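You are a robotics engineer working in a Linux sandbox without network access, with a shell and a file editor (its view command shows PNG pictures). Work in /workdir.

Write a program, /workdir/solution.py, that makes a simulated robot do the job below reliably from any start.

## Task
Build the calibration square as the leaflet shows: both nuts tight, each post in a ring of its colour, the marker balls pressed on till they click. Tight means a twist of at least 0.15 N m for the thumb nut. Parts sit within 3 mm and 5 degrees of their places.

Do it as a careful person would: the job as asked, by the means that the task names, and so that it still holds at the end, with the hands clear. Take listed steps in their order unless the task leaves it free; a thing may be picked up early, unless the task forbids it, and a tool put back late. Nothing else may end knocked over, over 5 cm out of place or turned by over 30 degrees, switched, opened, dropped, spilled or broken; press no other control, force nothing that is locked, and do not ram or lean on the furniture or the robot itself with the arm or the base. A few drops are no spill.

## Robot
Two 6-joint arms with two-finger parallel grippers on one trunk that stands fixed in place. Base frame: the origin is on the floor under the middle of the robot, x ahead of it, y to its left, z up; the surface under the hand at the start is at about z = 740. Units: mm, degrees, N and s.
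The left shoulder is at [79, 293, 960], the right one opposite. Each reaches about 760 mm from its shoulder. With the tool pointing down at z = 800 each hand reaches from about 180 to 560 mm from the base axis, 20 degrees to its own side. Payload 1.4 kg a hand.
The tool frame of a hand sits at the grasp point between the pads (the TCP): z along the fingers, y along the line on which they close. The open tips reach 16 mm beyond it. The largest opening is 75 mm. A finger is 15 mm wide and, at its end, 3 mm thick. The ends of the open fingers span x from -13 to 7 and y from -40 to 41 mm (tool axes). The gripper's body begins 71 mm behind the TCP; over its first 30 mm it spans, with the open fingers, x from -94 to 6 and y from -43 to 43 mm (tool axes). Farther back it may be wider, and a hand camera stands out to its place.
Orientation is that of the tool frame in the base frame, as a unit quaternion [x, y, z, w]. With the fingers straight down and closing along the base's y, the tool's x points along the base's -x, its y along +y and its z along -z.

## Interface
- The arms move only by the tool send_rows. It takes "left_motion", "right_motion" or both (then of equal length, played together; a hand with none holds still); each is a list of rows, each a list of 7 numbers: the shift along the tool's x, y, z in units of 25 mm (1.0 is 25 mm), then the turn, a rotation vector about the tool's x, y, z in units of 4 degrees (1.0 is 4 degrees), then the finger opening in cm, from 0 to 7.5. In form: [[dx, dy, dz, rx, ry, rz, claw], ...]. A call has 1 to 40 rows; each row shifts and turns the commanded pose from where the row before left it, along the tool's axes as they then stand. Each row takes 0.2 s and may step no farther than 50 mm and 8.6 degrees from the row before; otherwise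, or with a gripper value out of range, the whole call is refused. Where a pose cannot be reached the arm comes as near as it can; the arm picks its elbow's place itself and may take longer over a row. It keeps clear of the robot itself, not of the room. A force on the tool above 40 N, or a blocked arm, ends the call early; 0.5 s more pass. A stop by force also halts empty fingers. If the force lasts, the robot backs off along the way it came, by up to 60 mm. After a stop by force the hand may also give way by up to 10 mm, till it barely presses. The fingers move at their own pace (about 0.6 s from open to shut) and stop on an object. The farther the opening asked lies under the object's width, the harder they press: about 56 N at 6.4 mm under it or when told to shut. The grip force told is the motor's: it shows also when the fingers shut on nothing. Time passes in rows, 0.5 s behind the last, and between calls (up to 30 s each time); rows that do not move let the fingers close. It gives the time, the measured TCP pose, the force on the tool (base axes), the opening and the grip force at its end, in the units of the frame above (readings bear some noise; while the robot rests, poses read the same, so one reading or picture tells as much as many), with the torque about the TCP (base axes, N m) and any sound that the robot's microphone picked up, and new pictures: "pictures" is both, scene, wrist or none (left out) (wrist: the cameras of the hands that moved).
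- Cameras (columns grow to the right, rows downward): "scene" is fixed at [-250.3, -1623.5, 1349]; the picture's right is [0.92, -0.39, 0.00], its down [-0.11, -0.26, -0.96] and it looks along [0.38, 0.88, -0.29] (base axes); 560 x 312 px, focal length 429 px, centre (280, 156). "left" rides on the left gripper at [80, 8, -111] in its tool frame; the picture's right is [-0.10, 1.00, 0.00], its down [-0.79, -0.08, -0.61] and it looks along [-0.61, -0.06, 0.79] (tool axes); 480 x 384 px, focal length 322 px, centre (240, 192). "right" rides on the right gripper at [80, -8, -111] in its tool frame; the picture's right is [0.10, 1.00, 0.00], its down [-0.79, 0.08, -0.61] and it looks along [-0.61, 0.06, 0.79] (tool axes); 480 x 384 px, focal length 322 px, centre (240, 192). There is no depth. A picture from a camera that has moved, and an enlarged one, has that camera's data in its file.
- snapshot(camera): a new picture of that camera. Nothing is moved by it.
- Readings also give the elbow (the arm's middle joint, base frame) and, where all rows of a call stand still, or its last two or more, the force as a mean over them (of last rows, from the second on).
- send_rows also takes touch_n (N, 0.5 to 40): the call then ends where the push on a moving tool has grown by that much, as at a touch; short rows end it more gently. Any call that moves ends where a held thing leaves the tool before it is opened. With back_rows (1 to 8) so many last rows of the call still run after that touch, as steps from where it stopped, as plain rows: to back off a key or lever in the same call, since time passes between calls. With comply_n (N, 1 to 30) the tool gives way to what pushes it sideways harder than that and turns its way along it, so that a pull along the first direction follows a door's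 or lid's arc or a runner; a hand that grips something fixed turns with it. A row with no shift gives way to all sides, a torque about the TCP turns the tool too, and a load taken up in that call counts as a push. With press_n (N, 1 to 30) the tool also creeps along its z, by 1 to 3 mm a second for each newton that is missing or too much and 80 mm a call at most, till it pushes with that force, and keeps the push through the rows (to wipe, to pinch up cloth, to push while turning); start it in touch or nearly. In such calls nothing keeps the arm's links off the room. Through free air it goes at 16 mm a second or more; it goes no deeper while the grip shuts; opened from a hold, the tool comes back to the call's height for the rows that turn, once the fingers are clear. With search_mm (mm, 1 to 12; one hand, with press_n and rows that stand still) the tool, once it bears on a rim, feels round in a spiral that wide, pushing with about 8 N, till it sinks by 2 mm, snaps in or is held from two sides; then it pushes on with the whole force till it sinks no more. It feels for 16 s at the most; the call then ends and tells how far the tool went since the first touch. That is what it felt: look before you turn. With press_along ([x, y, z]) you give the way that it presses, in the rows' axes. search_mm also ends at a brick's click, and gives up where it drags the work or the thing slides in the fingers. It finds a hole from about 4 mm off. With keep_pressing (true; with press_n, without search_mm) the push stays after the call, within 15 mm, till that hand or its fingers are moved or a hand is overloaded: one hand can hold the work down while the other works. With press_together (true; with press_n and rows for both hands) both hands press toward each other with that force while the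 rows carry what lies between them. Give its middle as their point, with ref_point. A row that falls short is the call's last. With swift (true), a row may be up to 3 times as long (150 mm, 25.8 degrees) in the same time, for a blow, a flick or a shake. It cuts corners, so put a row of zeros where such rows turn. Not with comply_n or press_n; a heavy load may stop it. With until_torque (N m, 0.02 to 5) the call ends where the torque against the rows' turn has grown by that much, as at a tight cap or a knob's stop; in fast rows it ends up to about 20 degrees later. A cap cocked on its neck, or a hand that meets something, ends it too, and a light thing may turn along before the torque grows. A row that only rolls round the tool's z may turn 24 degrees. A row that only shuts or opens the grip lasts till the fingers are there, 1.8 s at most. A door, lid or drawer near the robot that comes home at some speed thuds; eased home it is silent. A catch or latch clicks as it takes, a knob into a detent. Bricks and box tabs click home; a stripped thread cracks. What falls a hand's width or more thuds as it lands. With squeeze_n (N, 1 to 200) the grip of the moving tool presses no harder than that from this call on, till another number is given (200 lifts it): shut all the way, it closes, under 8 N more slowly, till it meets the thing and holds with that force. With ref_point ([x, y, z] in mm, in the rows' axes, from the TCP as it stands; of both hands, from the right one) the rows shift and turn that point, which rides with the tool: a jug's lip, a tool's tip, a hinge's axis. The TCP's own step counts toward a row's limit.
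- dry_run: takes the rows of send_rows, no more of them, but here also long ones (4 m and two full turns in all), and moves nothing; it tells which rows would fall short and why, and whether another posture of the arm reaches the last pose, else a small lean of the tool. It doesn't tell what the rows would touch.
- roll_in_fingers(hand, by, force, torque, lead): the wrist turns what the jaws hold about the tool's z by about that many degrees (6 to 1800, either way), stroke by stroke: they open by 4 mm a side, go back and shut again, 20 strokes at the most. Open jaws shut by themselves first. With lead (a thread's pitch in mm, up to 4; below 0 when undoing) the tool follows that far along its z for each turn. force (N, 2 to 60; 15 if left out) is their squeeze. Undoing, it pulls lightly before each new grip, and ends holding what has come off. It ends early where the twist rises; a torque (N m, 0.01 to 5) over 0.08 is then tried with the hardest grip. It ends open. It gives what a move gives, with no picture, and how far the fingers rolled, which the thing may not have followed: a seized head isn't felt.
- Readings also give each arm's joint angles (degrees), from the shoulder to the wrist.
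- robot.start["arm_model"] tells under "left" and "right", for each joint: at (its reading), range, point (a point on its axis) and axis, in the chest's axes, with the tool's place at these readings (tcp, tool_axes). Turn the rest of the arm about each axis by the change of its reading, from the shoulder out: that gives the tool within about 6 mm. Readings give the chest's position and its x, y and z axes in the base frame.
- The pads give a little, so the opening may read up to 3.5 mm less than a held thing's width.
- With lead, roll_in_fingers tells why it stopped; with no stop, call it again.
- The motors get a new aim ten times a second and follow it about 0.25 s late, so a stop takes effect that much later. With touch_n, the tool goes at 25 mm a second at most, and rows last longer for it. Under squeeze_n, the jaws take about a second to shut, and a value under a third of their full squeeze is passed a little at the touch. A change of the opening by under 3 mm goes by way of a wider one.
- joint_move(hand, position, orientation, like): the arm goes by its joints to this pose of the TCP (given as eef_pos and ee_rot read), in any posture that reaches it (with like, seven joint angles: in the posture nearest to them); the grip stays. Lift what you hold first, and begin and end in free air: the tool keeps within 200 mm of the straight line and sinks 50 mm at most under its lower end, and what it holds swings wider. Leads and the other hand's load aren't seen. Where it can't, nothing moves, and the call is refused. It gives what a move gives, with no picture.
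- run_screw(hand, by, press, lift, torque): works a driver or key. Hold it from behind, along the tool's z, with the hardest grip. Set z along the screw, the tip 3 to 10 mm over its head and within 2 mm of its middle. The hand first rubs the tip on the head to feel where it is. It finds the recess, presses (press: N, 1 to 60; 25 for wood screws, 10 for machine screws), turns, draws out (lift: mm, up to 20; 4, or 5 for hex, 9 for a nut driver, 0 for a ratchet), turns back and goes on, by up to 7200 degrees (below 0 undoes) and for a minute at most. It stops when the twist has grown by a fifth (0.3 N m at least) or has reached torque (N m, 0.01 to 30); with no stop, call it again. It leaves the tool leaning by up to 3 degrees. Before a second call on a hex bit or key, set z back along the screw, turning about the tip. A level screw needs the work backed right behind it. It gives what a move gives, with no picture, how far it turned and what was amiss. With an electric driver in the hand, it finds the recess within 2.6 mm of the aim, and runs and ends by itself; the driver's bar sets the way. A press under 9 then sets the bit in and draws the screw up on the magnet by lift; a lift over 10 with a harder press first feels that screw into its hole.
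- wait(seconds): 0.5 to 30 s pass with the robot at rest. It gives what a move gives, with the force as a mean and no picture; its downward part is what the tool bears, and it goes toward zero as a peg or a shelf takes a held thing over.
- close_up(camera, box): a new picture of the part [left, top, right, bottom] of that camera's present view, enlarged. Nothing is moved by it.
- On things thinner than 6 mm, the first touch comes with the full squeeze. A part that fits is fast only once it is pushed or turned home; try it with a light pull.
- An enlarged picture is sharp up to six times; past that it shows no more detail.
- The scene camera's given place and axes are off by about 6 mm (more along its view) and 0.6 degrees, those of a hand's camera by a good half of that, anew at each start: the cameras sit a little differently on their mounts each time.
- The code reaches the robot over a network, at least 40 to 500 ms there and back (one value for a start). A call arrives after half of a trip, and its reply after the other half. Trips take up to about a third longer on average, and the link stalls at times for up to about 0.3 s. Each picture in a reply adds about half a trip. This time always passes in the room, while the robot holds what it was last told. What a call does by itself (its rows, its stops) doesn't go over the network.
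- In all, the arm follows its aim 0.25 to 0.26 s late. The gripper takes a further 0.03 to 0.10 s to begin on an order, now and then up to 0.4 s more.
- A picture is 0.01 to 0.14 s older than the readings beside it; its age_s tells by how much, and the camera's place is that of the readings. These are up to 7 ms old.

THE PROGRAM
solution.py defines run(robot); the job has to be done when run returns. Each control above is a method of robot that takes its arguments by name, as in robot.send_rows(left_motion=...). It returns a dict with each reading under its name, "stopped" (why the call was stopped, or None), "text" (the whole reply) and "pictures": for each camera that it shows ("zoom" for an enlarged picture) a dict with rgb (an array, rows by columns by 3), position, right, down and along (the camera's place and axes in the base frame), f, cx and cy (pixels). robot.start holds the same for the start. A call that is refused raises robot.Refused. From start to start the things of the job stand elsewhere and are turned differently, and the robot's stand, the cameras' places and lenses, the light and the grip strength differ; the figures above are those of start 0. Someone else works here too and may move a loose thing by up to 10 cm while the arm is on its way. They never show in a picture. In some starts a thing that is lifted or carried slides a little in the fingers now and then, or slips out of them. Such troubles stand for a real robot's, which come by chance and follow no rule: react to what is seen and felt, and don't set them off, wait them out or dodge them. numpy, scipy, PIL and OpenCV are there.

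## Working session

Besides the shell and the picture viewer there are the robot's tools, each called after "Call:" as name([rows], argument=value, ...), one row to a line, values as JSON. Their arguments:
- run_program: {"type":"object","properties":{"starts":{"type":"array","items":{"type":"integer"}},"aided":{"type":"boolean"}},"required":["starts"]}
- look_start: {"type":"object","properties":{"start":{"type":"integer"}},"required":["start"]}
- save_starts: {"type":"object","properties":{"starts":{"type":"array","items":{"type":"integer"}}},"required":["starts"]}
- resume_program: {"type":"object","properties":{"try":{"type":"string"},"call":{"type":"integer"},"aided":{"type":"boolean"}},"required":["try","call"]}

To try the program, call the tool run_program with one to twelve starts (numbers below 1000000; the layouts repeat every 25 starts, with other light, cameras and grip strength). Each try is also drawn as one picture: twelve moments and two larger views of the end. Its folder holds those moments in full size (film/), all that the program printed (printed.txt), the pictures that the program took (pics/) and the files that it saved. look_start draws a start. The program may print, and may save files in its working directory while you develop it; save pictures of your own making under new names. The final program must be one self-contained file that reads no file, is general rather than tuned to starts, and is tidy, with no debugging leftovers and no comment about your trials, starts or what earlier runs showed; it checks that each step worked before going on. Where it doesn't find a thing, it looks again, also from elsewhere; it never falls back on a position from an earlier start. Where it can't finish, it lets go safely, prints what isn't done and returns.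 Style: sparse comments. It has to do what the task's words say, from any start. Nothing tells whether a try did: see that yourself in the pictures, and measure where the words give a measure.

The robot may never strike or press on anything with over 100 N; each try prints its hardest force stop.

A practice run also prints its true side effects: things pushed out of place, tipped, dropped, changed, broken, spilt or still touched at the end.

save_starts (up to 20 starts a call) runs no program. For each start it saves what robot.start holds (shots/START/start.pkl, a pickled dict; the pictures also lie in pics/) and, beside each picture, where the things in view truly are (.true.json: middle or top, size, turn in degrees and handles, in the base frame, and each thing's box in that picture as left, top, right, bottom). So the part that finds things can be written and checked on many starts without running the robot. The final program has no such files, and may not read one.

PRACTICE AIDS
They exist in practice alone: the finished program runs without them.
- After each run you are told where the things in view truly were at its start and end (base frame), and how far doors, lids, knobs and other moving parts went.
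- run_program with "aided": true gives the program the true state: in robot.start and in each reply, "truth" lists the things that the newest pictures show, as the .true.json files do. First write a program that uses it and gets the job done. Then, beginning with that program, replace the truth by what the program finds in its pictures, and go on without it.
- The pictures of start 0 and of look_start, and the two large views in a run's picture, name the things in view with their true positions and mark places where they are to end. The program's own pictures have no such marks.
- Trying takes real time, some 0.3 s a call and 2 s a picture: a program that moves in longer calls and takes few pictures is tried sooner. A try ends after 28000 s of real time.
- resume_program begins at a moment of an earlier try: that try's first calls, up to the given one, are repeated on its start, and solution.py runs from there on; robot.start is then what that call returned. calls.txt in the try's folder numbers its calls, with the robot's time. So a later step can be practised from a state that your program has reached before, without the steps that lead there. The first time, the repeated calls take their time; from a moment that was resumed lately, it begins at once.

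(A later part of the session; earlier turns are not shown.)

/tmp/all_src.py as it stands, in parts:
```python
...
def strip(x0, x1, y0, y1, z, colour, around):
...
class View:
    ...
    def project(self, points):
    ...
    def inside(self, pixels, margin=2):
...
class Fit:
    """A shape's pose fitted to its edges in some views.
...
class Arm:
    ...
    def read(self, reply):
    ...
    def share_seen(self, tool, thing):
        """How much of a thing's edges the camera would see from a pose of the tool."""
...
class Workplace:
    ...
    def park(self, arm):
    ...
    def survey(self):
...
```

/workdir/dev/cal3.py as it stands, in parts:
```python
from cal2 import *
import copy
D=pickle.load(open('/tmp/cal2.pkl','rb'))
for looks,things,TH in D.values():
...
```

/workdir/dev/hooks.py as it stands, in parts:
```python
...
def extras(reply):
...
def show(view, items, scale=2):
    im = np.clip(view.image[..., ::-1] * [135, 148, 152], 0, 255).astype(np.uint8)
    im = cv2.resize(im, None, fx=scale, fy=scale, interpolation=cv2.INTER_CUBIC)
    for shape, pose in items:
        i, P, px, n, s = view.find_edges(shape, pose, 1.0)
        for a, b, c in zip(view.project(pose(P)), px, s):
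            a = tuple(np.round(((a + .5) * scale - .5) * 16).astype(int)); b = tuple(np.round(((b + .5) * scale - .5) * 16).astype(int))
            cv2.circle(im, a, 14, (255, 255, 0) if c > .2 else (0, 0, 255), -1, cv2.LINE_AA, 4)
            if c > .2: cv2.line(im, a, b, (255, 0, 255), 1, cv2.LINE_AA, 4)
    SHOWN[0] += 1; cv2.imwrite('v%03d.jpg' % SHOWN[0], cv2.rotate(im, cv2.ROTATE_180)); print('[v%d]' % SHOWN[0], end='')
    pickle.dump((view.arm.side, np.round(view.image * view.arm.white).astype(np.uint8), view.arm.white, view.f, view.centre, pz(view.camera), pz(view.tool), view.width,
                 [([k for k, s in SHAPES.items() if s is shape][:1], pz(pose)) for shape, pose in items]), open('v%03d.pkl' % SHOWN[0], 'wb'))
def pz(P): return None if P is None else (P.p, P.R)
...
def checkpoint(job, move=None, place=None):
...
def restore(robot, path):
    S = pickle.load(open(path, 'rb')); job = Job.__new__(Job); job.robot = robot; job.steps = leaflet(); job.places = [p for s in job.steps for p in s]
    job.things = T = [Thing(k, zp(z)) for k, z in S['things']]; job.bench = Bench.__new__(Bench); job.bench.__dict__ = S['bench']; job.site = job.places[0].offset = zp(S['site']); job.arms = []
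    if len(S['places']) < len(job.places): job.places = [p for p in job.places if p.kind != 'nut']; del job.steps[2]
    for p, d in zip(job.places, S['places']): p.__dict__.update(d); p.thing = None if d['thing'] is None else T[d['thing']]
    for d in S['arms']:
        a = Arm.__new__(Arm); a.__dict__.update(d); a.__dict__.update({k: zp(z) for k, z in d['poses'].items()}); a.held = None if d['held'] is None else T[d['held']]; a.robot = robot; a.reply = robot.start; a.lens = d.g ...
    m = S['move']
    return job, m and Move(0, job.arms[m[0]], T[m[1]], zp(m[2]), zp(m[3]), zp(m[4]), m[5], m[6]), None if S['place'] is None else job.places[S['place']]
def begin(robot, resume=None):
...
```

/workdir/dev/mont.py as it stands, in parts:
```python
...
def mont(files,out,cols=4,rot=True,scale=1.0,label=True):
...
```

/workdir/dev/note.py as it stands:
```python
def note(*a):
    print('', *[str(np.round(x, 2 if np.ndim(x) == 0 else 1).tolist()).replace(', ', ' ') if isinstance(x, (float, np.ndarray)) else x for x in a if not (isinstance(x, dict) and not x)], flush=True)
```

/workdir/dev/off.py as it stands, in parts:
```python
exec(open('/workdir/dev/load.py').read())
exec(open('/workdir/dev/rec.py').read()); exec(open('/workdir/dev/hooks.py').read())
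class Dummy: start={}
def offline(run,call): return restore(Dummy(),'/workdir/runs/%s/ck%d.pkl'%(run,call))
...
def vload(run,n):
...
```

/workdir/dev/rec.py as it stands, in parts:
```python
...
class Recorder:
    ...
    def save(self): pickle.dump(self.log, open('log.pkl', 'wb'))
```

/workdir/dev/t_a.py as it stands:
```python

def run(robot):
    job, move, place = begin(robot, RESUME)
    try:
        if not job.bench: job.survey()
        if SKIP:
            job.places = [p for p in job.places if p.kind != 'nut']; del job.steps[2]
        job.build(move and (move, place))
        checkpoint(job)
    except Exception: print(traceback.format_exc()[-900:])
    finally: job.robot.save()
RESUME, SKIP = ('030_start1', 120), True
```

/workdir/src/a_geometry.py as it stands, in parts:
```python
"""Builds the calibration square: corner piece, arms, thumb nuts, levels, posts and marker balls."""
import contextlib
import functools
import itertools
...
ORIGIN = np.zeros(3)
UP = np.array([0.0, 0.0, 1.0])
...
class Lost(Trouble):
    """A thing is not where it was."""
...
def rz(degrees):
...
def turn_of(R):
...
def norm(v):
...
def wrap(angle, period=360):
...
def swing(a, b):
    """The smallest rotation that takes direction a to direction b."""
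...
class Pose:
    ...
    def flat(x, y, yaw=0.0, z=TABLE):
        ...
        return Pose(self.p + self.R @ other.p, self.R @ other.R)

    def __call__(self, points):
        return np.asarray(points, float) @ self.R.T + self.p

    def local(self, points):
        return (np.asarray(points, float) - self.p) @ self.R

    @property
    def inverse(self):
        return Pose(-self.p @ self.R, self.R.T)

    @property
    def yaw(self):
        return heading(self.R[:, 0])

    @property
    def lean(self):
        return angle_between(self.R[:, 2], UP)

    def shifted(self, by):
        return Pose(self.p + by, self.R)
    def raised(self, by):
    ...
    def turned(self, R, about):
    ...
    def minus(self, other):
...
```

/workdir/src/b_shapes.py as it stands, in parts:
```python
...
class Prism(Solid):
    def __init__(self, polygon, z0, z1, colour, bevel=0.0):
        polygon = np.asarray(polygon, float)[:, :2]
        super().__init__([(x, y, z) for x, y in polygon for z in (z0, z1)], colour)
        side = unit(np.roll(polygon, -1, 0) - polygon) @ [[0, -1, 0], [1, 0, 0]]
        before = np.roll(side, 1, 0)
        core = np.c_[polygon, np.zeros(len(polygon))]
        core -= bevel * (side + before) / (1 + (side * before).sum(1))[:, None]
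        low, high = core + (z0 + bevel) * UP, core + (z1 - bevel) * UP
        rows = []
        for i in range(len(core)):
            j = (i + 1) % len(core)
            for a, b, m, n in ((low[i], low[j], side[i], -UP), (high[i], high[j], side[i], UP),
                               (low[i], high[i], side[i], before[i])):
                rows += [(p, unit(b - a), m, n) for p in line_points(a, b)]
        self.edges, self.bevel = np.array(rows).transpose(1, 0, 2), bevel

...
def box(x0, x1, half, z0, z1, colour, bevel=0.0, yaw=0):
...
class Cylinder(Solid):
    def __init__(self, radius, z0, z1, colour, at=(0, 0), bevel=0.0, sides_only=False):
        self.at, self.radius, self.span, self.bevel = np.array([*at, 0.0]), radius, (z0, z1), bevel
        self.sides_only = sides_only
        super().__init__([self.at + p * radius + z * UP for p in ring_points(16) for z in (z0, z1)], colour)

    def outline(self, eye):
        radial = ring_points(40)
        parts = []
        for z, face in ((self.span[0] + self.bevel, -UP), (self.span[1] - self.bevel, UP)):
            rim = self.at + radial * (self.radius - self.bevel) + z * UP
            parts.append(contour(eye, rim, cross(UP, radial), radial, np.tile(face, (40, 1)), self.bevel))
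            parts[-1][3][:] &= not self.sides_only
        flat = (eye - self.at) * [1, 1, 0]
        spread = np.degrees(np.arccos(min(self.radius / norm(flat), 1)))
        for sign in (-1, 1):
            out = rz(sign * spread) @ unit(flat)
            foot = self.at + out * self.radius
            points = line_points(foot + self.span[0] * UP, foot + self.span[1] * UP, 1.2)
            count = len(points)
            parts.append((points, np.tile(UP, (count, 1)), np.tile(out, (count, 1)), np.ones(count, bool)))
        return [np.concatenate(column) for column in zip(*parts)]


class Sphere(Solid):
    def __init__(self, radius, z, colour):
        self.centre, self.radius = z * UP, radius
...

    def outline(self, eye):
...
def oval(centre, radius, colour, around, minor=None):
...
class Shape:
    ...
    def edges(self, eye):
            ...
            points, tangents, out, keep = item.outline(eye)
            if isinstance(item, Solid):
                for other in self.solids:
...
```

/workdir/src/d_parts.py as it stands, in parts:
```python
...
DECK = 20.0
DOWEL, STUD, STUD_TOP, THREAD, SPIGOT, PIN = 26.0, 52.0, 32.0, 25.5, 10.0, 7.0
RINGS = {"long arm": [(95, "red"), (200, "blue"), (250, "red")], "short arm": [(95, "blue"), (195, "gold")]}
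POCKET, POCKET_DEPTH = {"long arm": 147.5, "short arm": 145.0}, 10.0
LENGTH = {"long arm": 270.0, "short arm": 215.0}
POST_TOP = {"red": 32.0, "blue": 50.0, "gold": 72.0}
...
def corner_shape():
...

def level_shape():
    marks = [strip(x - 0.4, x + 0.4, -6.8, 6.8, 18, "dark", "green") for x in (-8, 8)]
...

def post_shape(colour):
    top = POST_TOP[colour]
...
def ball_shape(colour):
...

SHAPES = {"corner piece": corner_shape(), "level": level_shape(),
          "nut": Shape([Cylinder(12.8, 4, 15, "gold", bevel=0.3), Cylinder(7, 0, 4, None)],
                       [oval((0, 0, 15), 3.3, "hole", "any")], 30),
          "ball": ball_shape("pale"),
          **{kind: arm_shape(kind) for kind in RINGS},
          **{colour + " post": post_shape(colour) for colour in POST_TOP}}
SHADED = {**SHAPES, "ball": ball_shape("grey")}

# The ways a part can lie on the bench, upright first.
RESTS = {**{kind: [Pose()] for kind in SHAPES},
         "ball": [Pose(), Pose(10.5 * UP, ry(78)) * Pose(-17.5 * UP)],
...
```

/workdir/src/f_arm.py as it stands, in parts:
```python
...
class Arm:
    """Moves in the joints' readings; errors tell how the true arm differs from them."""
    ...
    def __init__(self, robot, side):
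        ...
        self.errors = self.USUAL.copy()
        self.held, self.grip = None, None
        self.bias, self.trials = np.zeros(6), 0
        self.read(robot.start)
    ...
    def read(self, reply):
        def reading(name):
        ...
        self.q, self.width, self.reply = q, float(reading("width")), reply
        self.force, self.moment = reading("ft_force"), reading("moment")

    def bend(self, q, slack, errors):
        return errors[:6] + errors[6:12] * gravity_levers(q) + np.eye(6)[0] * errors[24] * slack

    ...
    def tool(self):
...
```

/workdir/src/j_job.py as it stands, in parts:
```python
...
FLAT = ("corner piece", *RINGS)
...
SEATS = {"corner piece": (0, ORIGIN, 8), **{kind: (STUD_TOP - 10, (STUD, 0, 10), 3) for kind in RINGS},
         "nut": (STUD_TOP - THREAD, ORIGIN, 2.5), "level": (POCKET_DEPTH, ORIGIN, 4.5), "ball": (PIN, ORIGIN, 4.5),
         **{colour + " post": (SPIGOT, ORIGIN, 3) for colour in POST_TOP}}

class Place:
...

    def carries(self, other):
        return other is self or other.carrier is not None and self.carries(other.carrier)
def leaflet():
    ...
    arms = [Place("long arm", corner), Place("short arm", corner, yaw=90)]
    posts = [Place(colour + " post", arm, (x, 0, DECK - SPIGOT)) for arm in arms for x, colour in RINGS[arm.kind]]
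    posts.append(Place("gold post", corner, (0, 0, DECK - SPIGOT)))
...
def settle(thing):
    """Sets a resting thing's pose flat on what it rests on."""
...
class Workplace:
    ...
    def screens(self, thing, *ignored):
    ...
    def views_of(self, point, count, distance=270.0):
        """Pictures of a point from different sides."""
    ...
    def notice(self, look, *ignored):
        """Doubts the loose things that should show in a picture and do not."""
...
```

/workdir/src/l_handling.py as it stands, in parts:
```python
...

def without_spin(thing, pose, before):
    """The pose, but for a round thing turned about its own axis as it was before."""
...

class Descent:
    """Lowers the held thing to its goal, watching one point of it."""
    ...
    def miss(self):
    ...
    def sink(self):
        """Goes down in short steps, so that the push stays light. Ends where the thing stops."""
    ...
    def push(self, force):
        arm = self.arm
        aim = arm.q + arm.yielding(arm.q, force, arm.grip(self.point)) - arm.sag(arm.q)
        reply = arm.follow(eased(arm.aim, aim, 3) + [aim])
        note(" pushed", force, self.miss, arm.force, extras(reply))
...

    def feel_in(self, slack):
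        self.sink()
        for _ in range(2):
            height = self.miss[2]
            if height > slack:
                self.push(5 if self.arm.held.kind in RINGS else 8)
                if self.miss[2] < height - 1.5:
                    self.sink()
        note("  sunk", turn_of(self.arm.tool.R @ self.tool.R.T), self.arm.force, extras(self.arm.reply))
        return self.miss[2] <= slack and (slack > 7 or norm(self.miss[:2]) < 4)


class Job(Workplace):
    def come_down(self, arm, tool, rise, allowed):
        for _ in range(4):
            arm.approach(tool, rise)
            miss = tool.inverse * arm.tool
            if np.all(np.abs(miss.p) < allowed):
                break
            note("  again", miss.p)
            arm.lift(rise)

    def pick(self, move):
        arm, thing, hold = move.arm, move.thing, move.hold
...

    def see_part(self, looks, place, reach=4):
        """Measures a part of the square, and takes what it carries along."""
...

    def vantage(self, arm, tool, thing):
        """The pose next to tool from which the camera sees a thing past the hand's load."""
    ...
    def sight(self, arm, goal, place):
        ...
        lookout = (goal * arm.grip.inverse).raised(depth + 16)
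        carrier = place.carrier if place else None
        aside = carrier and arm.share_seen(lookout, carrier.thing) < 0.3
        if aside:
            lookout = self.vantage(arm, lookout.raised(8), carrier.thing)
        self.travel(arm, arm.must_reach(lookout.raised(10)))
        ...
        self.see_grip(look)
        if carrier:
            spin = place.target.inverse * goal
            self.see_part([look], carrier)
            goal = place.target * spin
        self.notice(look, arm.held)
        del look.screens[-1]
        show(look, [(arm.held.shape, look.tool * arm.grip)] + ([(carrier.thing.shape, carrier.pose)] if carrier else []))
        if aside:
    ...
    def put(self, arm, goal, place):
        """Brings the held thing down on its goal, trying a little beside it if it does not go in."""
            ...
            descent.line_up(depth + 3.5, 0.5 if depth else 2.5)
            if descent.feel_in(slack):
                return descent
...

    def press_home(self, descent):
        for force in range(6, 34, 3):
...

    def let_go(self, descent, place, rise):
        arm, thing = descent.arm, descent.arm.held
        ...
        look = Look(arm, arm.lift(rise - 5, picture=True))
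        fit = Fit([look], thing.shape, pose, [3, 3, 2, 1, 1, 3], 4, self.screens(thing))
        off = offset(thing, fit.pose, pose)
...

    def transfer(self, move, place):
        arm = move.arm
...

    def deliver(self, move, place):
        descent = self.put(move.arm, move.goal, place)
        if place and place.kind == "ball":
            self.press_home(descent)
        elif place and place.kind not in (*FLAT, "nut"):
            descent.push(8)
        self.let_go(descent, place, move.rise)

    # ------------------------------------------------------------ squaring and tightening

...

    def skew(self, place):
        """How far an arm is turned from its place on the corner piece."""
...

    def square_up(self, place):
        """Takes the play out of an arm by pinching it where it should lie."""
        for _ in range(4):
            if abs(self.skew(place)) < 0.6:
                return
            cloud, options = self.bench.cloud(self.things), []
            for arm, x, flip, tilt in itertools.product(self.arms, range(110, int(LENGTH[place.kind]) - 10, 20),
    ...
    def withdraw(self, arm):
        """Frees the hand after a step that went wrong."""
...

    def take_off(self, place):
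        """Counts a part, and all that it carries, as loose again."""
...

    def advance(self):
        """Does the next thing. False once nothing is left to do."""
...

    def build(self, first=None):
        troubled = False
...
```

View /workdir/pics/m0.png

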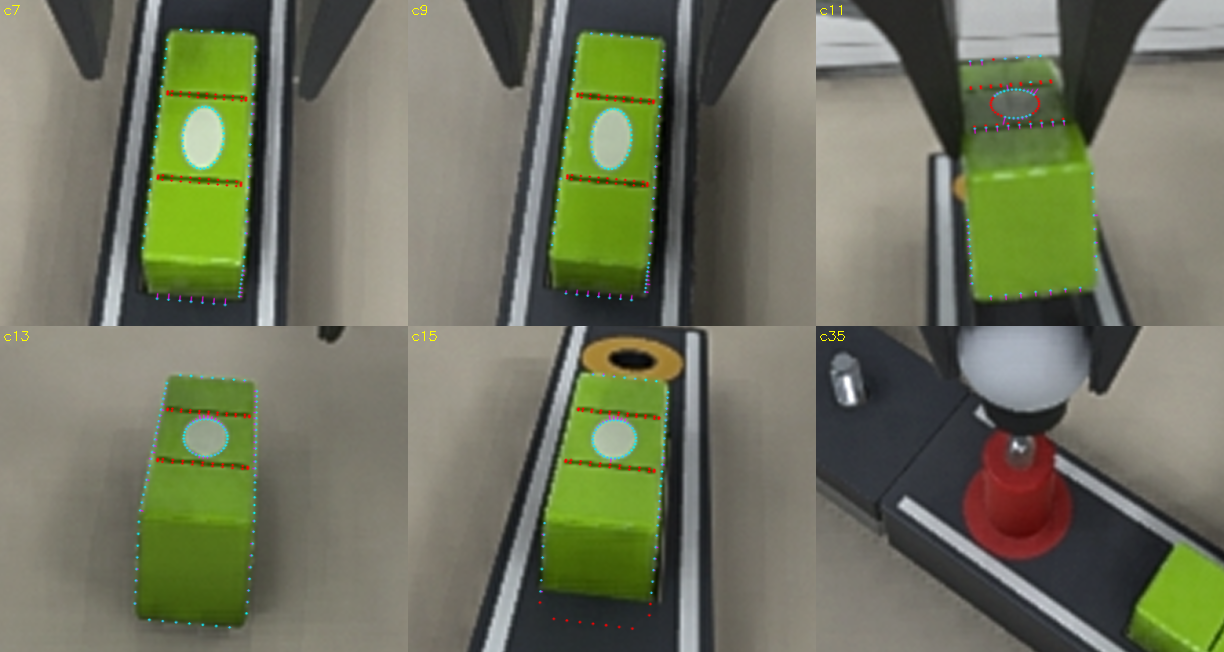

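```bash
cd /workdir; python - <<'E'
p='src/b_shapes.py'; s=open(p).read()
s=s.replace("bevel=0.0, sides_only=False):","bevel=0.0):").replace("        self.sides_only = sides_only\n","").replace("            parts[-1][3][:] &= not self.sides_only\n","")
s=s.replace('''class Sphere(Solid):''','''class Backdrop(Cylinder):
    """Has no edges of its own, and drowns those of its colour."""

    def outline(self, eye):
        return [column[:0] for column in super().outline(eye)]


class Sphere(Solid):''')
s=s.replace("if isinstance(item, Solid):","if isinstance(item, Solid) and len(points):")
open(p,'w').write(s)
p='src/d_parts.py'; s=open(p).read()
s=s.replace('''"short arm": 145.0}, 10.0''','''"short arm": 145.0}, 7.0''')
s=s.replace("DOWEL, STUD, STUD_TOP, THREAD, SPIGOT, PIN = 26.0, 52.0, 32.0, 25.5, 10.0, 7.0","DOWEL, STUD, STUD_TOP, THREAD = 26.0, 52.0, 32.0, 25.5\nSPIGOT, SOCKET, PIN = 10.0, 11.0, 7.0")
a=s.index("def level_shape"); b=s.index("def post_shape")
s=s[:a]+s[b:]
s=s.replace('''"level": level_shape(),''','''
          "level": Shape([box(-22, 22, 8, 0, 18, "green", 1.3)], [oval((0, 0, 18), 5.85, "grey", "green", 3.45)], 180),''').replace('corner_shape(), \n','corner_shape(),\n')
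s=s.replace('''SHADED = {**SHAPES, "ball": ball_shape("grey")}
''','''SHADED = {**SHAPES, "ball": ball_shape("grey")}
SEATED = {**SHADED, **{colour + " post": Shape(post_shape(colour).solids + [Backdrop(11.2, SOCKET - 0.2, SOCKET, colour)], spin=0)
                       for colour in POST_TOP}}
''')
open(p,'w').write(s)
p='src/j_job.py'; s=open(p).read()
s=s.replace("DECK - SPIGOT","DECK - SOCKET").replace('''" post": (SPIGOT, ORIGIN, 3)''','''" post": (SOCKET, ORIGIN, 3)''').replace('(POCKET_DEPTH, ORIGIN, 4.5)','(POCKET_DEPTH, ORIGIN, 3)')
s=s.replace('''    def carries(self, other):''','''    @property
    def base(self):
        """The flat part that this one is on."""
        return self.carrier if self.carrier.kind in FLAT else self.carrier.base

    def carries(self, other):''')
open(p,'w').write(s)
p='src/a_geometry.py'; s=open(p).read()
s=s.replace("import contextlib\n","import copy\n"); open(p,'w').write(s)

p='src/l_handling.py'; s=open(p).read()
a=s.index("    def see_part("); b=s.index("    def vantage(")
s=s[:a]+s[b:]
s=s.replace('''        carrier = place.carrier if place else None
        aside = carrier and arm.share_seen(lookout, carrier.thing) < 0.3
        if aside:
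            lookout = self.vantage(arm, lookout.raised(8), carrier.thing)''','''        base = place and place.carrier and place.base
        aside = base and self.share_seen(arm, lookout, base.thing) < 0.3
        if aside:
            lookout = self.vantage(arm, lookout.raised(8), base.thing)''')
s=s.replace('''        if carrier:
            spin = place.target.inverse * goal
            self.see_part([look], carrier)
            goal = place.target * spin
''','''        if base:
            goal = self.see_target(look, place) * Pose(R=rz(round((place.target.inverse * goal).yaw)))
''')
s=s.replace("([(carrier.thing.shape, carrier.pose)] if carrier else [])","([(SEATED[place.carrier.kind], place.carrier.pose)] if base else [])")
s=s.replace("self.share_seen(arm, lookout, base.thing)","arm.share_seen(lookout, base.thing)")
s=s.replace('''        elif place and place.kind not in (*FLAT, "nut"):
            descent.push(8)
''','')
a=s.index("        fit = Fit([look], thing.shape, pose, [3, 3, 2, 1, 1, 3], 4"); b=s.index("    def transfer(")
s=s[:a]+'''        if place and place.kind not in FLAT:
            thing.doubtful = not self.sits([look], place)
        else:
            fit = Fit([look], thing.shape, pose, [3, 3, 2, 1, 1, 3], 4, self.screens(thing))
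            note("left at", offset(thing, fit.pose, pose), fit.support, fit.count, extras(arm.reply))
            thing.pose = without_spin(thing, fit.pose, pose)
            thing.doubtful = fit.support < 0.5 or place and norm(offset(thing, fit.pose, pose)) > 4.5
            settle(thing)
        show(look, [(SEATED[thing.kind], thing.pose)])
        self.notice(look, thing)

'''+s[b:]
a=s.index("    def skew("); b=s.index("    def square_up(")
s=s[:a]+s[b:]
s=s.replace('''            if abs(self.skew(place)) < 0.6:
                return
''','''            if not self.sits(list(self.views_of(place.pose((45, 0, DECK)), 2, 190)), place):
                raise Lost(place.thing)
            if abs(wrap(place.pose.yaw - place.target.yaw)) < 0.6:
                return
''')
a=s.index("    def take_off("); b=s.index("    def advance(")
s=s[:a]+s[b:]
s=s.replace("class Job(Workplace):","class Job(Inspection):")
open(p,'w').write(s)
open('src/k_inspect.py','w').write('''

# ---------------------------------------------------------------- looking at the square

def without_spin(thing, pose, before):
    """The pose, but for a round thing turned about its own axis as it was before."""
    return Pose(pose.p, swing(before.R[:, 2], pose.R[:, 2]) @ before.R) if thing.shape.spin <= 30 else pose


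def offset(thing, pose, other):
    """Shift of the thing's middle and turn between two of its poses."""
    centre = Pose(thing.shape.middle)
    return (without_spin(thing, pose, other) * centre).minus(other * centre)


class Inspection(Workplace):
    """Keeps track of the square and of what sits on it."""

    def move_along(self, place, change):
        for other in self.places:
            if other.thing and place.carries(other):
                other.thing.pose = change * other.thing.pose

    def fit_flat(self, look, place):
        """A flat part's pose in a picture, or None."""
        thing = place.thing
        for reach in (4, 10, 22):
            fit = Fit([look], thing.shape, thing.pose, [1.5 * reach, 1.5 * reach, 0.5, 0.1, 0.1, reach / 2], reach,
                      self.screens(thing, look.arm.held))
            if fit.support > 0.55 + reach / 200 and fit.count >= 30:
                note("flat", thing.kind, offset(thing, fit.pose, thing.pose), fit.support, fit.count)
                return fit.pose
        note("no flat", thing.kind, fit.support, fit.count)
        return None

    def keep_up(self, place, pose):
        """Moves the square to where one of its flat parts is seen. An arm turns by itself until its nut is tight."""
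        change = Pose.flat(*pose.p[:2], pose.yaw) * place.pose.inverse
        if place.carrier and not any(other.tight for other in self.places if other.carrier is place):
            pivot = place.pose(((DOWEL + STUD) / 2, 0, 0))
            shift = Pose(change(pivot) - pivot)
            self.move_along(place, shift.inverse * change)
            change = shift
        self.move_along(self.places[0], change)

    def see_target(self, look, place):
        """Where a picture shows a place to be."""
        base, post = place.base, place.carrier.thing
        seen = self.fit_flat(look, base)
        if seen is None:
            raise Lost(base.thing)
        self.keep_up(base, seen)
        error = seen * base.pose.inverse
        if place.carrier is base:
            return error * place.target
        fit = Fit([look], SEATED[post.kind], error * place.carrier.target, [0.7, 0.7, 0.3, 0.3, 0.3, 0.1], 3,
                  [(shape, error * pose) for shape, pose in self.screens(post, look.arm.held)])
        note("post", offset(post, fit.pose, error * post.pose), fit.support, fit.count)
        if fit.support < 0.4:
            raise Lost(post)
        return fit.pose * place.offset

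    def anchored(self, looks, place):
        """The looks that show a flat part, each set true to that part."""
        kept = []
        for look in map(copy.copy, looks):
            seen = self.fit_flat(look, place)
            if seen:
                if not kept:
                    self.keep_up(place, seen)
                error = place.pose * seen.inverse
                look.camera, look.screens = error * look.camera, [(shape, error * pose) for shape, pose in look.screens]
                kept.append(look)
        return kept

    def arm_sits(self, looks, place):
        offs = [place.target.inverse * pose for look in self.anchored(looks, place.carrier)
                for pose in [self.fit_flat(look, place)] if pose]
        if not offs:
            return False
        pivot = np.array([(DOWEL + STUD) / 2, 0, 0])
        shift, skew = np.median([off(pivot) - pivot for off in offs], 0), np.median([off.yaw for off in offs])
        note("skew", shift, np.array([off.yaw for off in offs]))
        self.move_along(place, place.target.turned(rz(skew), place.target(pivot)) * place.pose.inverse)
        return norm(shift[:2]) < 2.5 and abs(skew) < 4

    def sits(self, looks, place):
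        """Whether a part is seen in its place."""
        thing = place.thing
        if thing.kind in RINGS:
            return self.arm_sits(looks, place)
        looks = [look for look in looks if look.inside(look.project(thing.middle))]
        looks, target = self.anchored(looks, place.base), place.target
        if thing.kind == "nut":
            target = Pose(target.p * [1, 1, 0] + thing.pose.p[2] * UP)
        fit = Fit(looks, SEATED[thing.kind], target, [1, 1, 3, 2, 2, 2], 4, self.screens(thing))
        off = offset(thing, fit.pose, target)
        note("sits", thing.kind, off, fit.support, fit.count)
        if fit.support < 0.5 or norm(off[:2]) > 2.5 or abs(off[2]) > 2.5 or norm(off[3:]) > 5:
            return False
        thing.pose = target.raised(off[2] * (thing.kind == "nut"))
        return True

    def take_off(self, place):
        """Counts a part, and all that it carries, as loose again."""
        note("take off", place.kind)
        for other in self.places:
            if other.thing and place.carries(other):
                other.thing.doubtful, other.thing, other.tight = True, None, False

    def inspect(self, places):
        """Looks whether parts of the square sit in their places, and takes the others off the list."""
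        seen = []
        for place in places:
            if not place.thing:
                continue
            point = place.pose((STUD, 0, DECK)) if place.kind in RINGS else place.thing.middle
            near = [look for other, look in seen if norm(point - other) < 75]
            for count in (0, 2, 4)[not near:]:
                looks = list(self.views_of(point, count, 250 - 15 * count)) if count else near
                seen += [(point, look) for look in looks if count]
                if self.sits(looks, place) if place.carrier else self.anchored(looks, place):
                    place.thing.doubtful = False
                    break
            else:
                for look in looks: show(look, [(SEATED[p.kind], p.pose) for p in self.places if p.thing])
                self.take_off(place)
''')
p='src/l_handling.py'; s=open(p).read()
a=s.index("def without_spin"); b=s.index("class Descent:")
s=s[:a]+s[b:]
open(p,'w').write(s)
p='dev/hooks.py'; s=open(p).read()
s=s.replace("[k for k, s in SHAPES.items() if s is shape][:1]","[k for k in SHAPES if shape in (SHAPES[k], SEATED[k])][:1]")
open(p,'w').write(s)
E
sed -i "s/^RESUME, SKIP = .*/RESUME, SKIP = ('031_start1', 307), False/" dev/t_a.py; python dev/build.py rec note hooks t_a
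cd dev; cat > chk.py <<'E'
exec(open('/workdir/dev/off.py').read()); exec(open('/workdir/dev/note.py').read())
job,_,_=offline('031_start1',307)
print([(p.kind,bool(p.thing)) for p in job.places][:12])
for n in (18,21,24,27,30,33,35):
    v,items=vload('031_start1',n); v.arm=job.arms[1]
    k,p=items[-1]
    pl=min([q for q in job.places if q.thing and q.kind==k],key=lambda q:norm(q.pose.p-p.p))
    print(n,job.sits([v],pl))
E
OMP_NUM_THREADS=1 python chk.py
```

```text
2195 lines
[('corner piece', True), ('long arm', True), ('short arm', True), ('level', True), ('level', True), ('red post', True), ('blue post', True), ('red post', True), ('blue post', True), ('gold post', True), ('gold post', True), ('ball', False)]
 flat long arm [0.1 -0.5 0.3 -0.0 -0.0 -0.3] 0.76 201
 sits red post [0.1 0.1 0.5 -0.1 0.0 0.0] 0.96 26
18 True
 flat corner piece [-3.0 1.7 0.0 -0.0 -0.0 0.1] 0.9 88
 sits gold post [0.8 -0.2 1.1 -0.6 0.0 0.0] 0.92 67
21 True
 flat short arm [3.4 -0.7 0.0 0.0 0.0 -0.2] 0.81 130
 sits gold post [0.2 0.3 1.1 -0.7 0.5 0.0] 0.91 68
24 True
 flat short arm [-0.7 -0.7 0.3 0.0 0.0 -0.1] 0.79 246
 sits blue post [0.2 -0.1 0.5 -0.3 -0.0 0.0] 0.95 52
27 True
 flat long arm [0.6 -0.6 0.9 -0.0 -0.0 0.0] 0.83 312
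 sits blue post [0.1 0.4 0.5 -0.0 0.3 0.0] 0.96 52
30 True
 flat long arm [-0.2 0.3 0.3 0.0 -0.0 0.1] 0.93 240
 sits red post [0.0 0.1 0.4 -0.1 -0.0 0.0] 0.93 26
33 True
 flat long arm [-0.0 0.6 0.2 -0.0 -0.0 -0.0] 0.8 204
 sits red post [0.0 0.1 0.3 -0.1 -0.0 0.0] 0.6 15
35 True
```

Call:
resume_program(try="031_start1", call=307)

```text
start 1: the program ran to its end; ended at 1135 s after 179 calls; force stops 0; side effects: none; picture: runs/032_start1/film.png
truly, at the start (base frame, mm): corner piece middle [264.0, -315.0, 756.0], turned -108.0 degrees; long arm middle [490.0, -200.0, 750.0], turned -90.0 degrees; short arm middle [325.0, 90.0, 750.0], turned -79.0 degrees; spirit level middle [407.0, 67.0, 749.0], turned -63.0 degrees; spirit level middle [546.0, 158.0, 749.0], turned -19.0 degrees; tall gold post middle [510.0, -414.0, 786.0], turned -88.0 degrees; short red post middle [573.0, -341.0, 759.0], turned -95.0 degrees; medium blue post middle [466.0, -460.0, 775.0], turned -88.0 degrees; short red post middle [414.0, -512.0, 759.0], turned -146.0 degrees; medium blue post middle [509.0, -369.0, 775.0], turned -88.0 degrees; tall gold post middle [511.0, -459.0, 786.0], turned -88.0 degrees; thumb nut middle [534.0, 32.0, 747.0], turned 139.0 degrees; thumb nut middle [312.0, 261.0, 747.0], turned -159.0 degrees; marker ball middle [544.0, -192.0, 754.0], turned 179.0 degrees; marker ball middle [277.0, -474.0, 754.0], turned 100.0 degrees; marker ball middle [412.0, -205.0, 754.0], turned -35.0 degrees
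truly, at the end (base frame, mm): corner piece middle [333.0, -108.0, 756.0], turned -90.0 degrees; long arm middle [305.0, -224.0, 750.0], turned -90.0 degrees; short arm middle [421.0, -79.0, 750.0], turned 1.0 degrees; spirit level middle [450.0, -78.0, 762.0], turned 1.0 degrees; spirit level middle [306.0, -228.0, 762.0], turned 89.0 degrees; tall gold post middle [415.0, -188.0, 748.0], turned -54.0 degrees; short red post middle [306.0, -176.0, 768.0], turned -163.0 degrees; medium blue post middle [305.0, -280.0, 777.0], turned -72.0 degrees; short red post middle [304.0, -331.0, 768.0], turned -119.0 degrees; medium blue post middle [400.0, -79.0, 777.0], turned -98.0 degrees; tall gold post middle [306.0, -80.0, 788.0], turned 70.0 degrees; thumb nut middle [534.0, 32.0, 747.0], turned 139.0 degrees; thumb nut middle [312.0, 261.0, 747.0], turned -159.0 degrees; marker ball middle [306.0, -176.0, 796.0], turned 117.0 degrees; marker ball middle [454.0, -161.0, 750.0], turned 134.0 degrees; marker ball middle [304.0, -331.0, 796.0], turned -56.0 degrees
.81 233
 sits ball [0.2 0.1 0.6 -0.0 0.0 0.0] 0.97 64
[v12][ck406 963s] MOVE ball right place [262.1 -83.5 740.0] [308.8 -280.1 799.7] 0.27 12.0
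[v13] seen [-0.4 -0.2 -0.0 0.0 0.0 0.0] 0.78 59
 closed 18.8 [0.1 -0.4 -0.7] lifted [0.5 -0.6 -2.1]
[ck411 977s] grip [0.0 0.4 0.0 0.0 0.1 0.0] 0.84 42
 flat long arm [0.3 -0.6 0.6 0.0 -0.0 0.2] 0.79 297
 post [-0.1 0.2 -1.0 -0.0 -0.0 -0.0] 1.0 15
[v14]   hover 0 [-0.1 -0.1 0.5]
 -0.0,0.3,4.4 0.4,0.1,0.4 0.5,-0.1,0.2   sunk [-0.2 -0.1 0.0] [-2.0 -0.1 6.2]
  pushed 6 [1.8 0.2 -0.4] [-0.2 0.0 5.6]
  pushed 9 [2.1 0.0 -0.7] [-1.4 -1.3 8.1]
  pushed 12 [2.5 -0.7 -0.9] [0.6 -0.8 12.2]
  pushed 15 [2.7 -1.0 -1.2] [-0.4 0.6 13.7]
  pushed 18 [3.0 -1.4 -1.4] [-0.6 0.3 16.9]
  pushed 21 [3.3 -1.0 -1.7] [1.7 -0.1 20.2]
  pushed 24 [3.5 -0.9 -2.0] [1.5 0.5 24.0]
  pushed 27 [3.6 -0.7 -2.1] [-3.2 0.0 26.6]
  pushed 30 [3.6 -1.1 -2.3] [-1.7 0.7 29.7]
  pushed 33 [3.8 -0.9 -2.5] [0.6 -0.1 31.5]
 flat long arm [0.2 -1.0 0.6 0.0 -0.0 -0.2] 0.74 296
 sits ball [0.3 0.2 0.6 -0.1 0.1 0.0] 0.91 58
[v15][ck430 1012s] MOVE ball right place [281.0 -474.8 740.0] [506.4 -80.2 822.3] 0.24 12.0
[v16] seen [0.3 -0.6 0.0 -0.0 0.0 0.0] 0.94 88
 closed 19.3 [0.5 -0.4 -0.4] lifted [-0.4 0.7 0.3]
[ck435 1024s] grip [0.2 0.4 0.0 0.0 0.0 -0.0] 0.93 65
 flat short arm [-0.9 2.0 -0.1 0.0 0.0 0.2] 0.87 125
 post [0.7 0.6 -0.9 -0.2 0.0 0.0] 0.93 69
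[v17]   hover 6 [-1.3 -0.1 -3.3]
 0.8,1.2,6.0  pushed 8 [-0.4 -0.5 -0.7] [-3.0 -2.1 4.8] {'heard': 'snap'}
 -0.2,-0.1,0.2   sunk [-0.1 -0.1 0.0] [2.4 0.6 3.4]
  pushed 6 [-0.2 -0.6 0.0] [5.6 2.7 8.1]
  pushed 9 [-0.7 -1.0 -1.3] [-7.8 -3.7 7.3]
  pushed 12 [-1.0 -0.8 -1.6] [-1.0 -1.1 11.3]
  pushed 15 [-1.2 -0.7 -2.0] [-0.7 -0.1 14.0]
  pushed 18 [-1.5 -1.0 -2.4] [0.8 1.6 18.5]
  pushed 21 [-1.7 -1.1 -2.9] [2.6 1.4 21.1]
  pushed 24 [-2.3 -0.8 -3.8] [-2.1 -0.5 22.8]
  pushed 27 [-3.6 -2.0 -5.5] [1.5 0.7 27.2]
  pushed 30 [-5.0 -2.7 -10.7] [-3.0 -2.3 28.0]
TROUBLE: stopped in row 4 (right hand): the arm was blocked; the commanded pose is now the measured one
   hover 5 [-1.9 -1.2 -1.3]
 -0.7,-0.6,6.8 0.2,-0.3,3.6 1.1,0.1,-0.1 1.6,0.6,-2.9 left at [0.2 -0.8 0.2 -0.3 0.0 0.0] 0.46 42 {'stops so far': 1}
[v18] found ball [448.9 -170.5 746.9] 36.99 78.0 2
[ck477 1109s]TROUBLE: cannot get hold of the ball
[ck480 1118s]TROUBLE: cannot get hold of the ball
[ck482 1124s]TROUBLE: cannot get hold of the ball
[ck484 1129s]TROUBLE: cannot get hold of the ball
[ck486 1135s]TROUBLE: cannot get hold of the ball
[ck486 1135s]
```

```bash
cd /workdir; head -c 4200 runs/032_start1/printed.txt | grep -v "pushed \(12\|15\|18\|21\|24\|27\|30\) .*\]$"; cd dev; python - <<'E'
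import pickle
L=pickle.load(open('/workdir/runs/032_start1/log.pkl','rb'))
for i,(n,a,r) in enumerate(L):
    if 'heard' in r: print(i+307,r['heard'],r['right_ft_force'])
E
```

```text
[ck307 775s] MOVE ball right place [548.7 -192.7 740.0] [310.4 -176.1 782.4] 0.08 0.0
[v1] seen [0.1 0.5 -0.0 0.0 0.0 0.0] 0.91 77
 closed 19.1 [-1.3 0.5 1.1] lifted [-1.3 -1.3 -4.8]
[ck312 789s] grip [0.4 0.4 0.3 0.1 -0.1 0.0] 0.85 56
 flat long arm [0.0 0.6 -0.0 -0.0 -0.0 -0.2] 0.8 197
 post [0.1 0.1 -1.0 -0.0 0.0 0.0] 0.92 12
[v2]   hover 1 [0.3 0.1 0.1]
 -0.8,-0.5,3.5 0.2,0.1,0.4 0.1,0.2,0.4   sunk [0.2 -0.2 0.0] [0.3 0.4 6.8]
  pushed 6 [0.3 0.1 0.4] [-0.2 -0.4 6.6]
  pushed 9 [0.4 -0.0 0.2] [-0.6 -0.7 8.5]
  pushed 33 [-0.7 -1.4 -2.9] [-0.7 0.8 29.3]
 flat long arm [0.1 -0.2 0.4 0.0 -0.0 -0.1] 0.78 194
 sits ball [0.1 -0.1 0.1 0.0 0.0 0.0] 1.0 64
[v3][ck332 824s] MOVE ball right place [403.3 -22.7 740.0] [314.4 -80.8 822.1] 0.01 0.0
[v4] seen [0.1 0.1 0.0 -0.0 0.0 0.0] 0.89 76
 closed 18.5 [0.3 0.6 1.3] lifted [-0.4 -1.3 -3.8]
[ck337 837s] grip [0.3 0.4 0.2 -0.0 -0.3 -0.0] 0.87 53
 flat corner piece [-3.0 1.3 0.0 -0.0 -0.0 0.1] 0.9 88
 post [0.8 0.3 -0.9 -0.1 0.0 0.0] 0.92 55
[v5]   hover 0 [0.3 0.1 1.6]
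 -0.2,-0.5,4.4 -0.4,0.1,0.6 -0.2,0.1,0.3   sunk [-0.2 -0.2 0.3] [0.9 -0.1 6.3]
  pushed 6 [-0.1 0.1 0.3] [-0.2 -0.1 5.9]
  pushed 9 [0.0 -0.2 0.1] [-0.7 -0.3 8.4]
  pushed 33 [-2.0 -1.5 -4.8] [-0.9 -0.1 31.1]
 flat corner piece [-0.5 -0.7 -0.0 -0.0 -0.0 -0.4] 1.0 58
 sits ball [0.6 -0.1 1.0 0.5 0.1 0.0] 0.91 75
[v6][ck356 869s] MOVE ball right place [416.9 -204.9 740.0] [304.7 -330.0 781.5] 0.01 0.0
[v7] seen [0.2 0.1 0.0 0.0 0.0 0.0] 0.92 77
 closed 19.1 [0.3 -0.0 1.6] lifted [-0.7 -1.2 -2.4]
[ck361 881s] grip [0.2 0.4 0.2 -0.0 -0.0 0.0] 0.88 56
 flat long arm [4.0 -1.0 0.3 0.0 -0.0 0.6] 0.78 226
 post [0.0 0.2 -1.0 -0.0 0.0 -0.0] 1.0 8
[v8]   hover 2 [0.6 -0.2 0.4]
 -0.2,-0.3,4.3 -0.0,-0.4,1.4   sunk [-0.2 -0.3 -0.2] [0.1 -0.2 5.5] {'heard': 'snap'}
  pushed 6 [0.1 -0.4 1.3] [-0.9 -0.1 4.4]
  pushed 9 [0.1 -0.2 1.1] [-1.7 0.1 7.1]
  pushed 33 [-2.0 -0.3 -1.3] [-0.7 0.6 30.9]
 flat long arm [0.6 -0.3 0.6 0.0 -0.0 -0.3] 0.89 254
 sits ball [-0.1 0.1 -0.2 -0.0 -0.0 0.0] 0.97 62
[v9][ck381 916s] MOVE ball right place [378.0 -303.1 740.0] [407.3 -80.8 800.3] 0.01 0.0
[v10] seen [0.4 -0.1 0.0 -0.0 0.0 0.0] 0.89 76
 closed 19.1 [0.2 -0.2 0.7] lifted [-1.1 -0.2 -0.9]
[ck386 927s] grip [0.1 0.3 0.1 -0.0 0.1 -0.0] 0.91 59
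 flat short arm [-1.6 2.0 -0.0 0.0 0.0 0.2] 0.83 221
 post [0.1 0.0 -1.0 -0.0 -0.0 -0.0] 0.95 42
[v11]   hover 2 [0.2 0.1 -0.8]
 -0.2,0.1,2.9 0.3,0.1,0.4   sunk [0.1 -0.1 0.1] [2.8 0.7 3.8] {'heard': 'snap'}
  pushed 6 [0.4 -0.0 0.1] [1.6 0.2 5.4]
  pushed 9 [0.1 0.1 -0.1] [1.6 0.6 8.5]
  pushed 33 [-2.5 -2.7 -7.5] [-0.2 0.7 31.4]
 flat short arm [0.1 -0.8 0.2 0.0 0.0 -0.1] 0.81 233
 sits ball [0.2 0.1 0.6 -0.0 0.0 0.0] 0.97 64
[v12][ck406 963s] MOVE ball right place [262.1 -83.5 740.0] [308.8 -280.1 799.7] 0.27 12.0
[v13] seen [-0.4 -0.2 -0.0 0.0 0.0 0.0] 0.78 59
 closed 18.8 [0.1 -0.4 -0.7] lifted [0.5 -0.6 -2.1]
[ck411 977s] grip [0.0 0.4 0.0 0.0 0.1 0.0] 0.84 42
 flat long arm [0.3 -0.6 0.6 0.0 -0.
318 snap [0.1, -0.9, 4.1]
342 snap [1.1, 0.3, 3.7]
368 snap [0.1, -0.2, 5.5]
393 snap [2.8, 0.7, 3.8]
416 snap [-0.7, -0.9, 3.4]
446 snap [-3.0, -2.1, 4.8]
```

View /workdir/runs/032_start1/film.png

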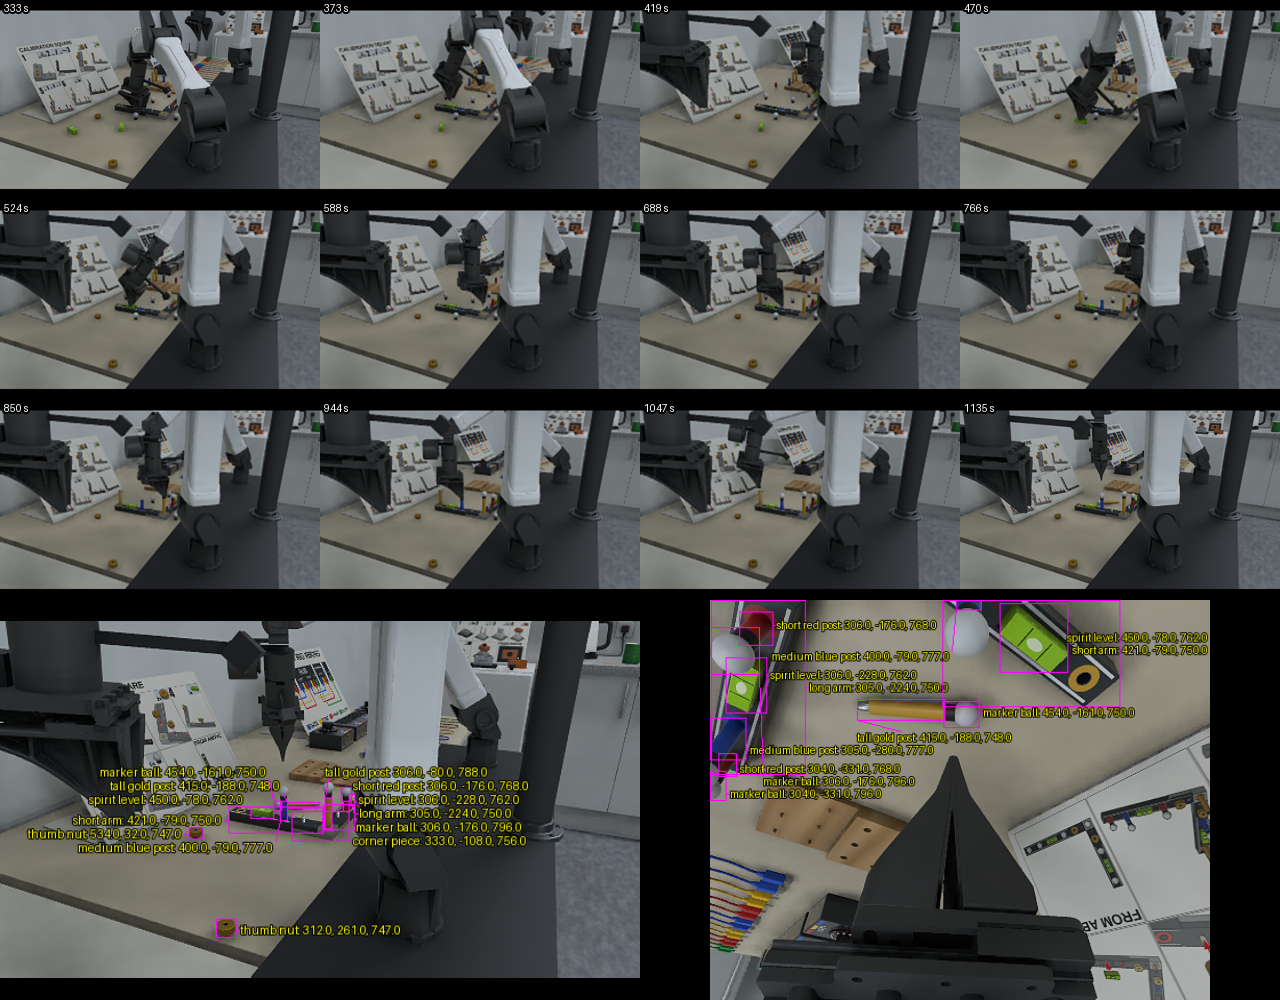

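```bash
cd /workdir; python - <<'E'
p='src/f_arm.py'; s=open(p).read()
s=s.replace("        self.held, self.grip = None, None\n","        self.held, self.grip, self.clicked = None, None, False\n")
s=s.replace('''        self.force, self.moment = reading("ft_force"), reading("moment")
''','''        self.force, self.moment = reading("ft_force"), reading("moment")
        self.clicked |= any(sound in str(reply.get("heard")) for sound in ("snap", "click"))
        if reply.get("heard"): note("HEARD", reply["heard"])
''')
open(p,'w').write(s)
p='src/l_handling.py'; s=open(p).read()
a=s.index("    def feel_in("); b=s.index("class Job(")
s=s[:a]+'''    def feel_in(self, slack):
        self.sink()
        for _ in range(2):
            height = self.miss[2]
            if height > slack:
                self.push(5 if self.arm.held.kind in RINGS else 8)
                if self.miss[2] < height - 1.5:
                    self.sink()
        note("  sunk", turn_of(self.arm.tool.R @ self.tool.R.T), self.arm.force)
        return self.miss[2] <= slack and (slack > 7 or norm(self.miss[:2]) < 4)

    def click_on(self, slack):
        """A ball that has clicked holds on to its post, and must not be lifted again."""
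        arm, arm.clicked = self.arm, False
        with contextlib.suppress(Stopped):
            self.sink()
            for force in (8, 12, 16):
                if not arm.clicked and (force < 10 or self.miss[2] < slack):
                    self.push(force)
        return arm.clicked


'''+s[b:]
s=s.replace("            if descent.feel_in(slack):","            if descent.click_on(slack) if place and place.kind == \"ball\" else descent.feel_in(slack):")
s=s.replace("        arm, arm.clicked = self.arm, False\n","        arm = self.arm\n        arm.clicked = False\n")
a=s.index("    def press_home("); b=s.index("    def let_go(")
s=s[:a]+s[b:]
a=s.index("    def deliver("); b=s.index("    # ------------------------------------------------------------ squaring")
s=s[:a]+'''    def deliver(self, move, place):
        self.let_go(self.put(move.arm, move.goal, place), place, move.rise)

'''+s[b:]
a=s.index("    def build(")
s=s[:a]+'''    def undone(self):
        return [f"{place.kind} {'not tight' if place.thing else 'not in place'}" for place in self.places
                if not place.thing or place.kind == "nut" and not place.tight]

    def build(self, first=None):
        """Works until the square is built, or until nothing has come of many steps. True if it is built."""
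        fewest, idle, troubled = np.inf, 0, False
        while idle < 24:
            left = len(self.undone()) + sum(not place.thing for place in self.places)
            fewest, idle = min(fewest, left), 0 if left < fewest else idle + 1
            try:
                for arm in self.arms * troubled:
                    self.withdraw(arm)
                troubled = False
                if first:
                    args, first = first, None
                    self.deliver(*args)
                if not self.advance():
                    return True
            except (Trouble, self.robot.Refused) as trouble:
                note("TROUBLE:", trouble)
                idle, troubled = idle + 2, True
                if isinstance(trouble, Lost):
                    trouble.thing.doubtful = True
        return False
'''
open(p,'w').write(s)
p='src/a_geometry.py'; s=open(p).read()
s=s.replace("import copy\n","import contextlib\nimport copy\n"); open(p,'w').write(s)
open('dev/note.py','w').write('''import builtins
LINES = []
def print(*a, end='\\n', flush=False):
    LINES.append(' '.join(map(str, a)) + end)
    with open('log.txt', 'a') as f: f.write(LINES[-1])
def note(*a):
    print('', *[str(np.round(x, 2 if np.ndim(x) == 0 else 1).tolist()).replace(', ', ' ') if isinstance(x, (float, np.ndarray)) else x for x in a if not (isinstance(x, dict) and not x)], flush=True)
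def summary():
    import re
    text = ''.join(LINES)
    out = ['moves %d aside %d descents %d' % (text.count('MOVE'), text.count(' aside '), text.count('hover'))]
    out += [l.strip()[:110] for l in re.findall(r'(?:TROUBLE|take off|RESULT|HEARD (?!snap)).*', text)]
    builtins.print(' | '.join(out)[-1100:])
''')
open('dev/t_a.py','w').write('''
def run(robot):
    job, move, place = begin(robot, RESUME)
    try:
        if not job.bench: job.survey()
        done = job.build(move and (move, place))
        checkpoint(job)
        note('RESULT', done, job.undone())
        for arm in job.arms: job.park(arm)
    except Exception: print(traceback.format_exc()); builtins.print(traceback.format_exc()[-500:])
    finally: job.robot.save(); summary()
RESUME = None
''')
s=open('dev/off.py').read()
if 'def note' not in s:
    s+='''
def note(*a):
    print('', *[str(np.round(x, 2 if np.ndim(x) == 0 else 1).tolist()).replace(', ', ' ') if isinstance(x, (float, np.ndarray)) else x for x in a if not (isinstance(x, dict) and not x)], flush=True)
'''
open('dev/off.py','w').write(s)
s=open('dev/hooks.py').read()
s=s.replace("a = Arm.__new__(Arm); a.__dict__.update(d)","a = Arm.__new__(Arm); a.clicked = False; a.__dict__.update(d)")
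open('dev/hooks.py','w').write(s)
E
python dev/build.py rec note hooks t_a; cat dev/load.py
```

```text
2221 lines
import glob,pickle,sys,time
sys.path.insert(0,'/workdir/dev')
def source(only=None):
    return ''.join(open(f).read() for f in sorted(glob.glob('/workdir/src/*.py')) if only is None or f.split('/')[-1][0] in only)
open('/tmp/all_src.py','w').write(source()); exec(compile(source(),'/tmp/all_src.py','exec'))
np.set_printoptions(precision=2, suppress=True, linewidth=170)
def draw(view,items,reach=1.0,scale=1,im=None):
    if im is None:
        im=np.clip(view.image[...,::-1]*[135,148,152],0,255).astype(np.uint8)
        im=cv2.resize(im,None,fx=scale,fy=scale,interpolation=cv2.INTER_CUBIC)
    for shape,pose in items:
        i,P,px,n,s=view.find_edges(shape,pose,reach)
        if not len(i): continue
        q=view.project(pose(P))
        for a,b,c in zip(q,px,s):
            a=tuple(np.round(((a+.5)*scale-.5)*16).astype(int));b=tuple(np.round(((b+.5)*scale-.5)*16).astype(int))
            cv2.circle(im,a,16,(255,255,0) if c>.2 else (0,0,255),-1,cv2.LINE_AA,4)
            if c>.2: cv2.line(im,a,b,(255,0,255),1,cv2.LINE_AA,4)
    return im
exec(open('/workdir/dev/note.py').read())
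```

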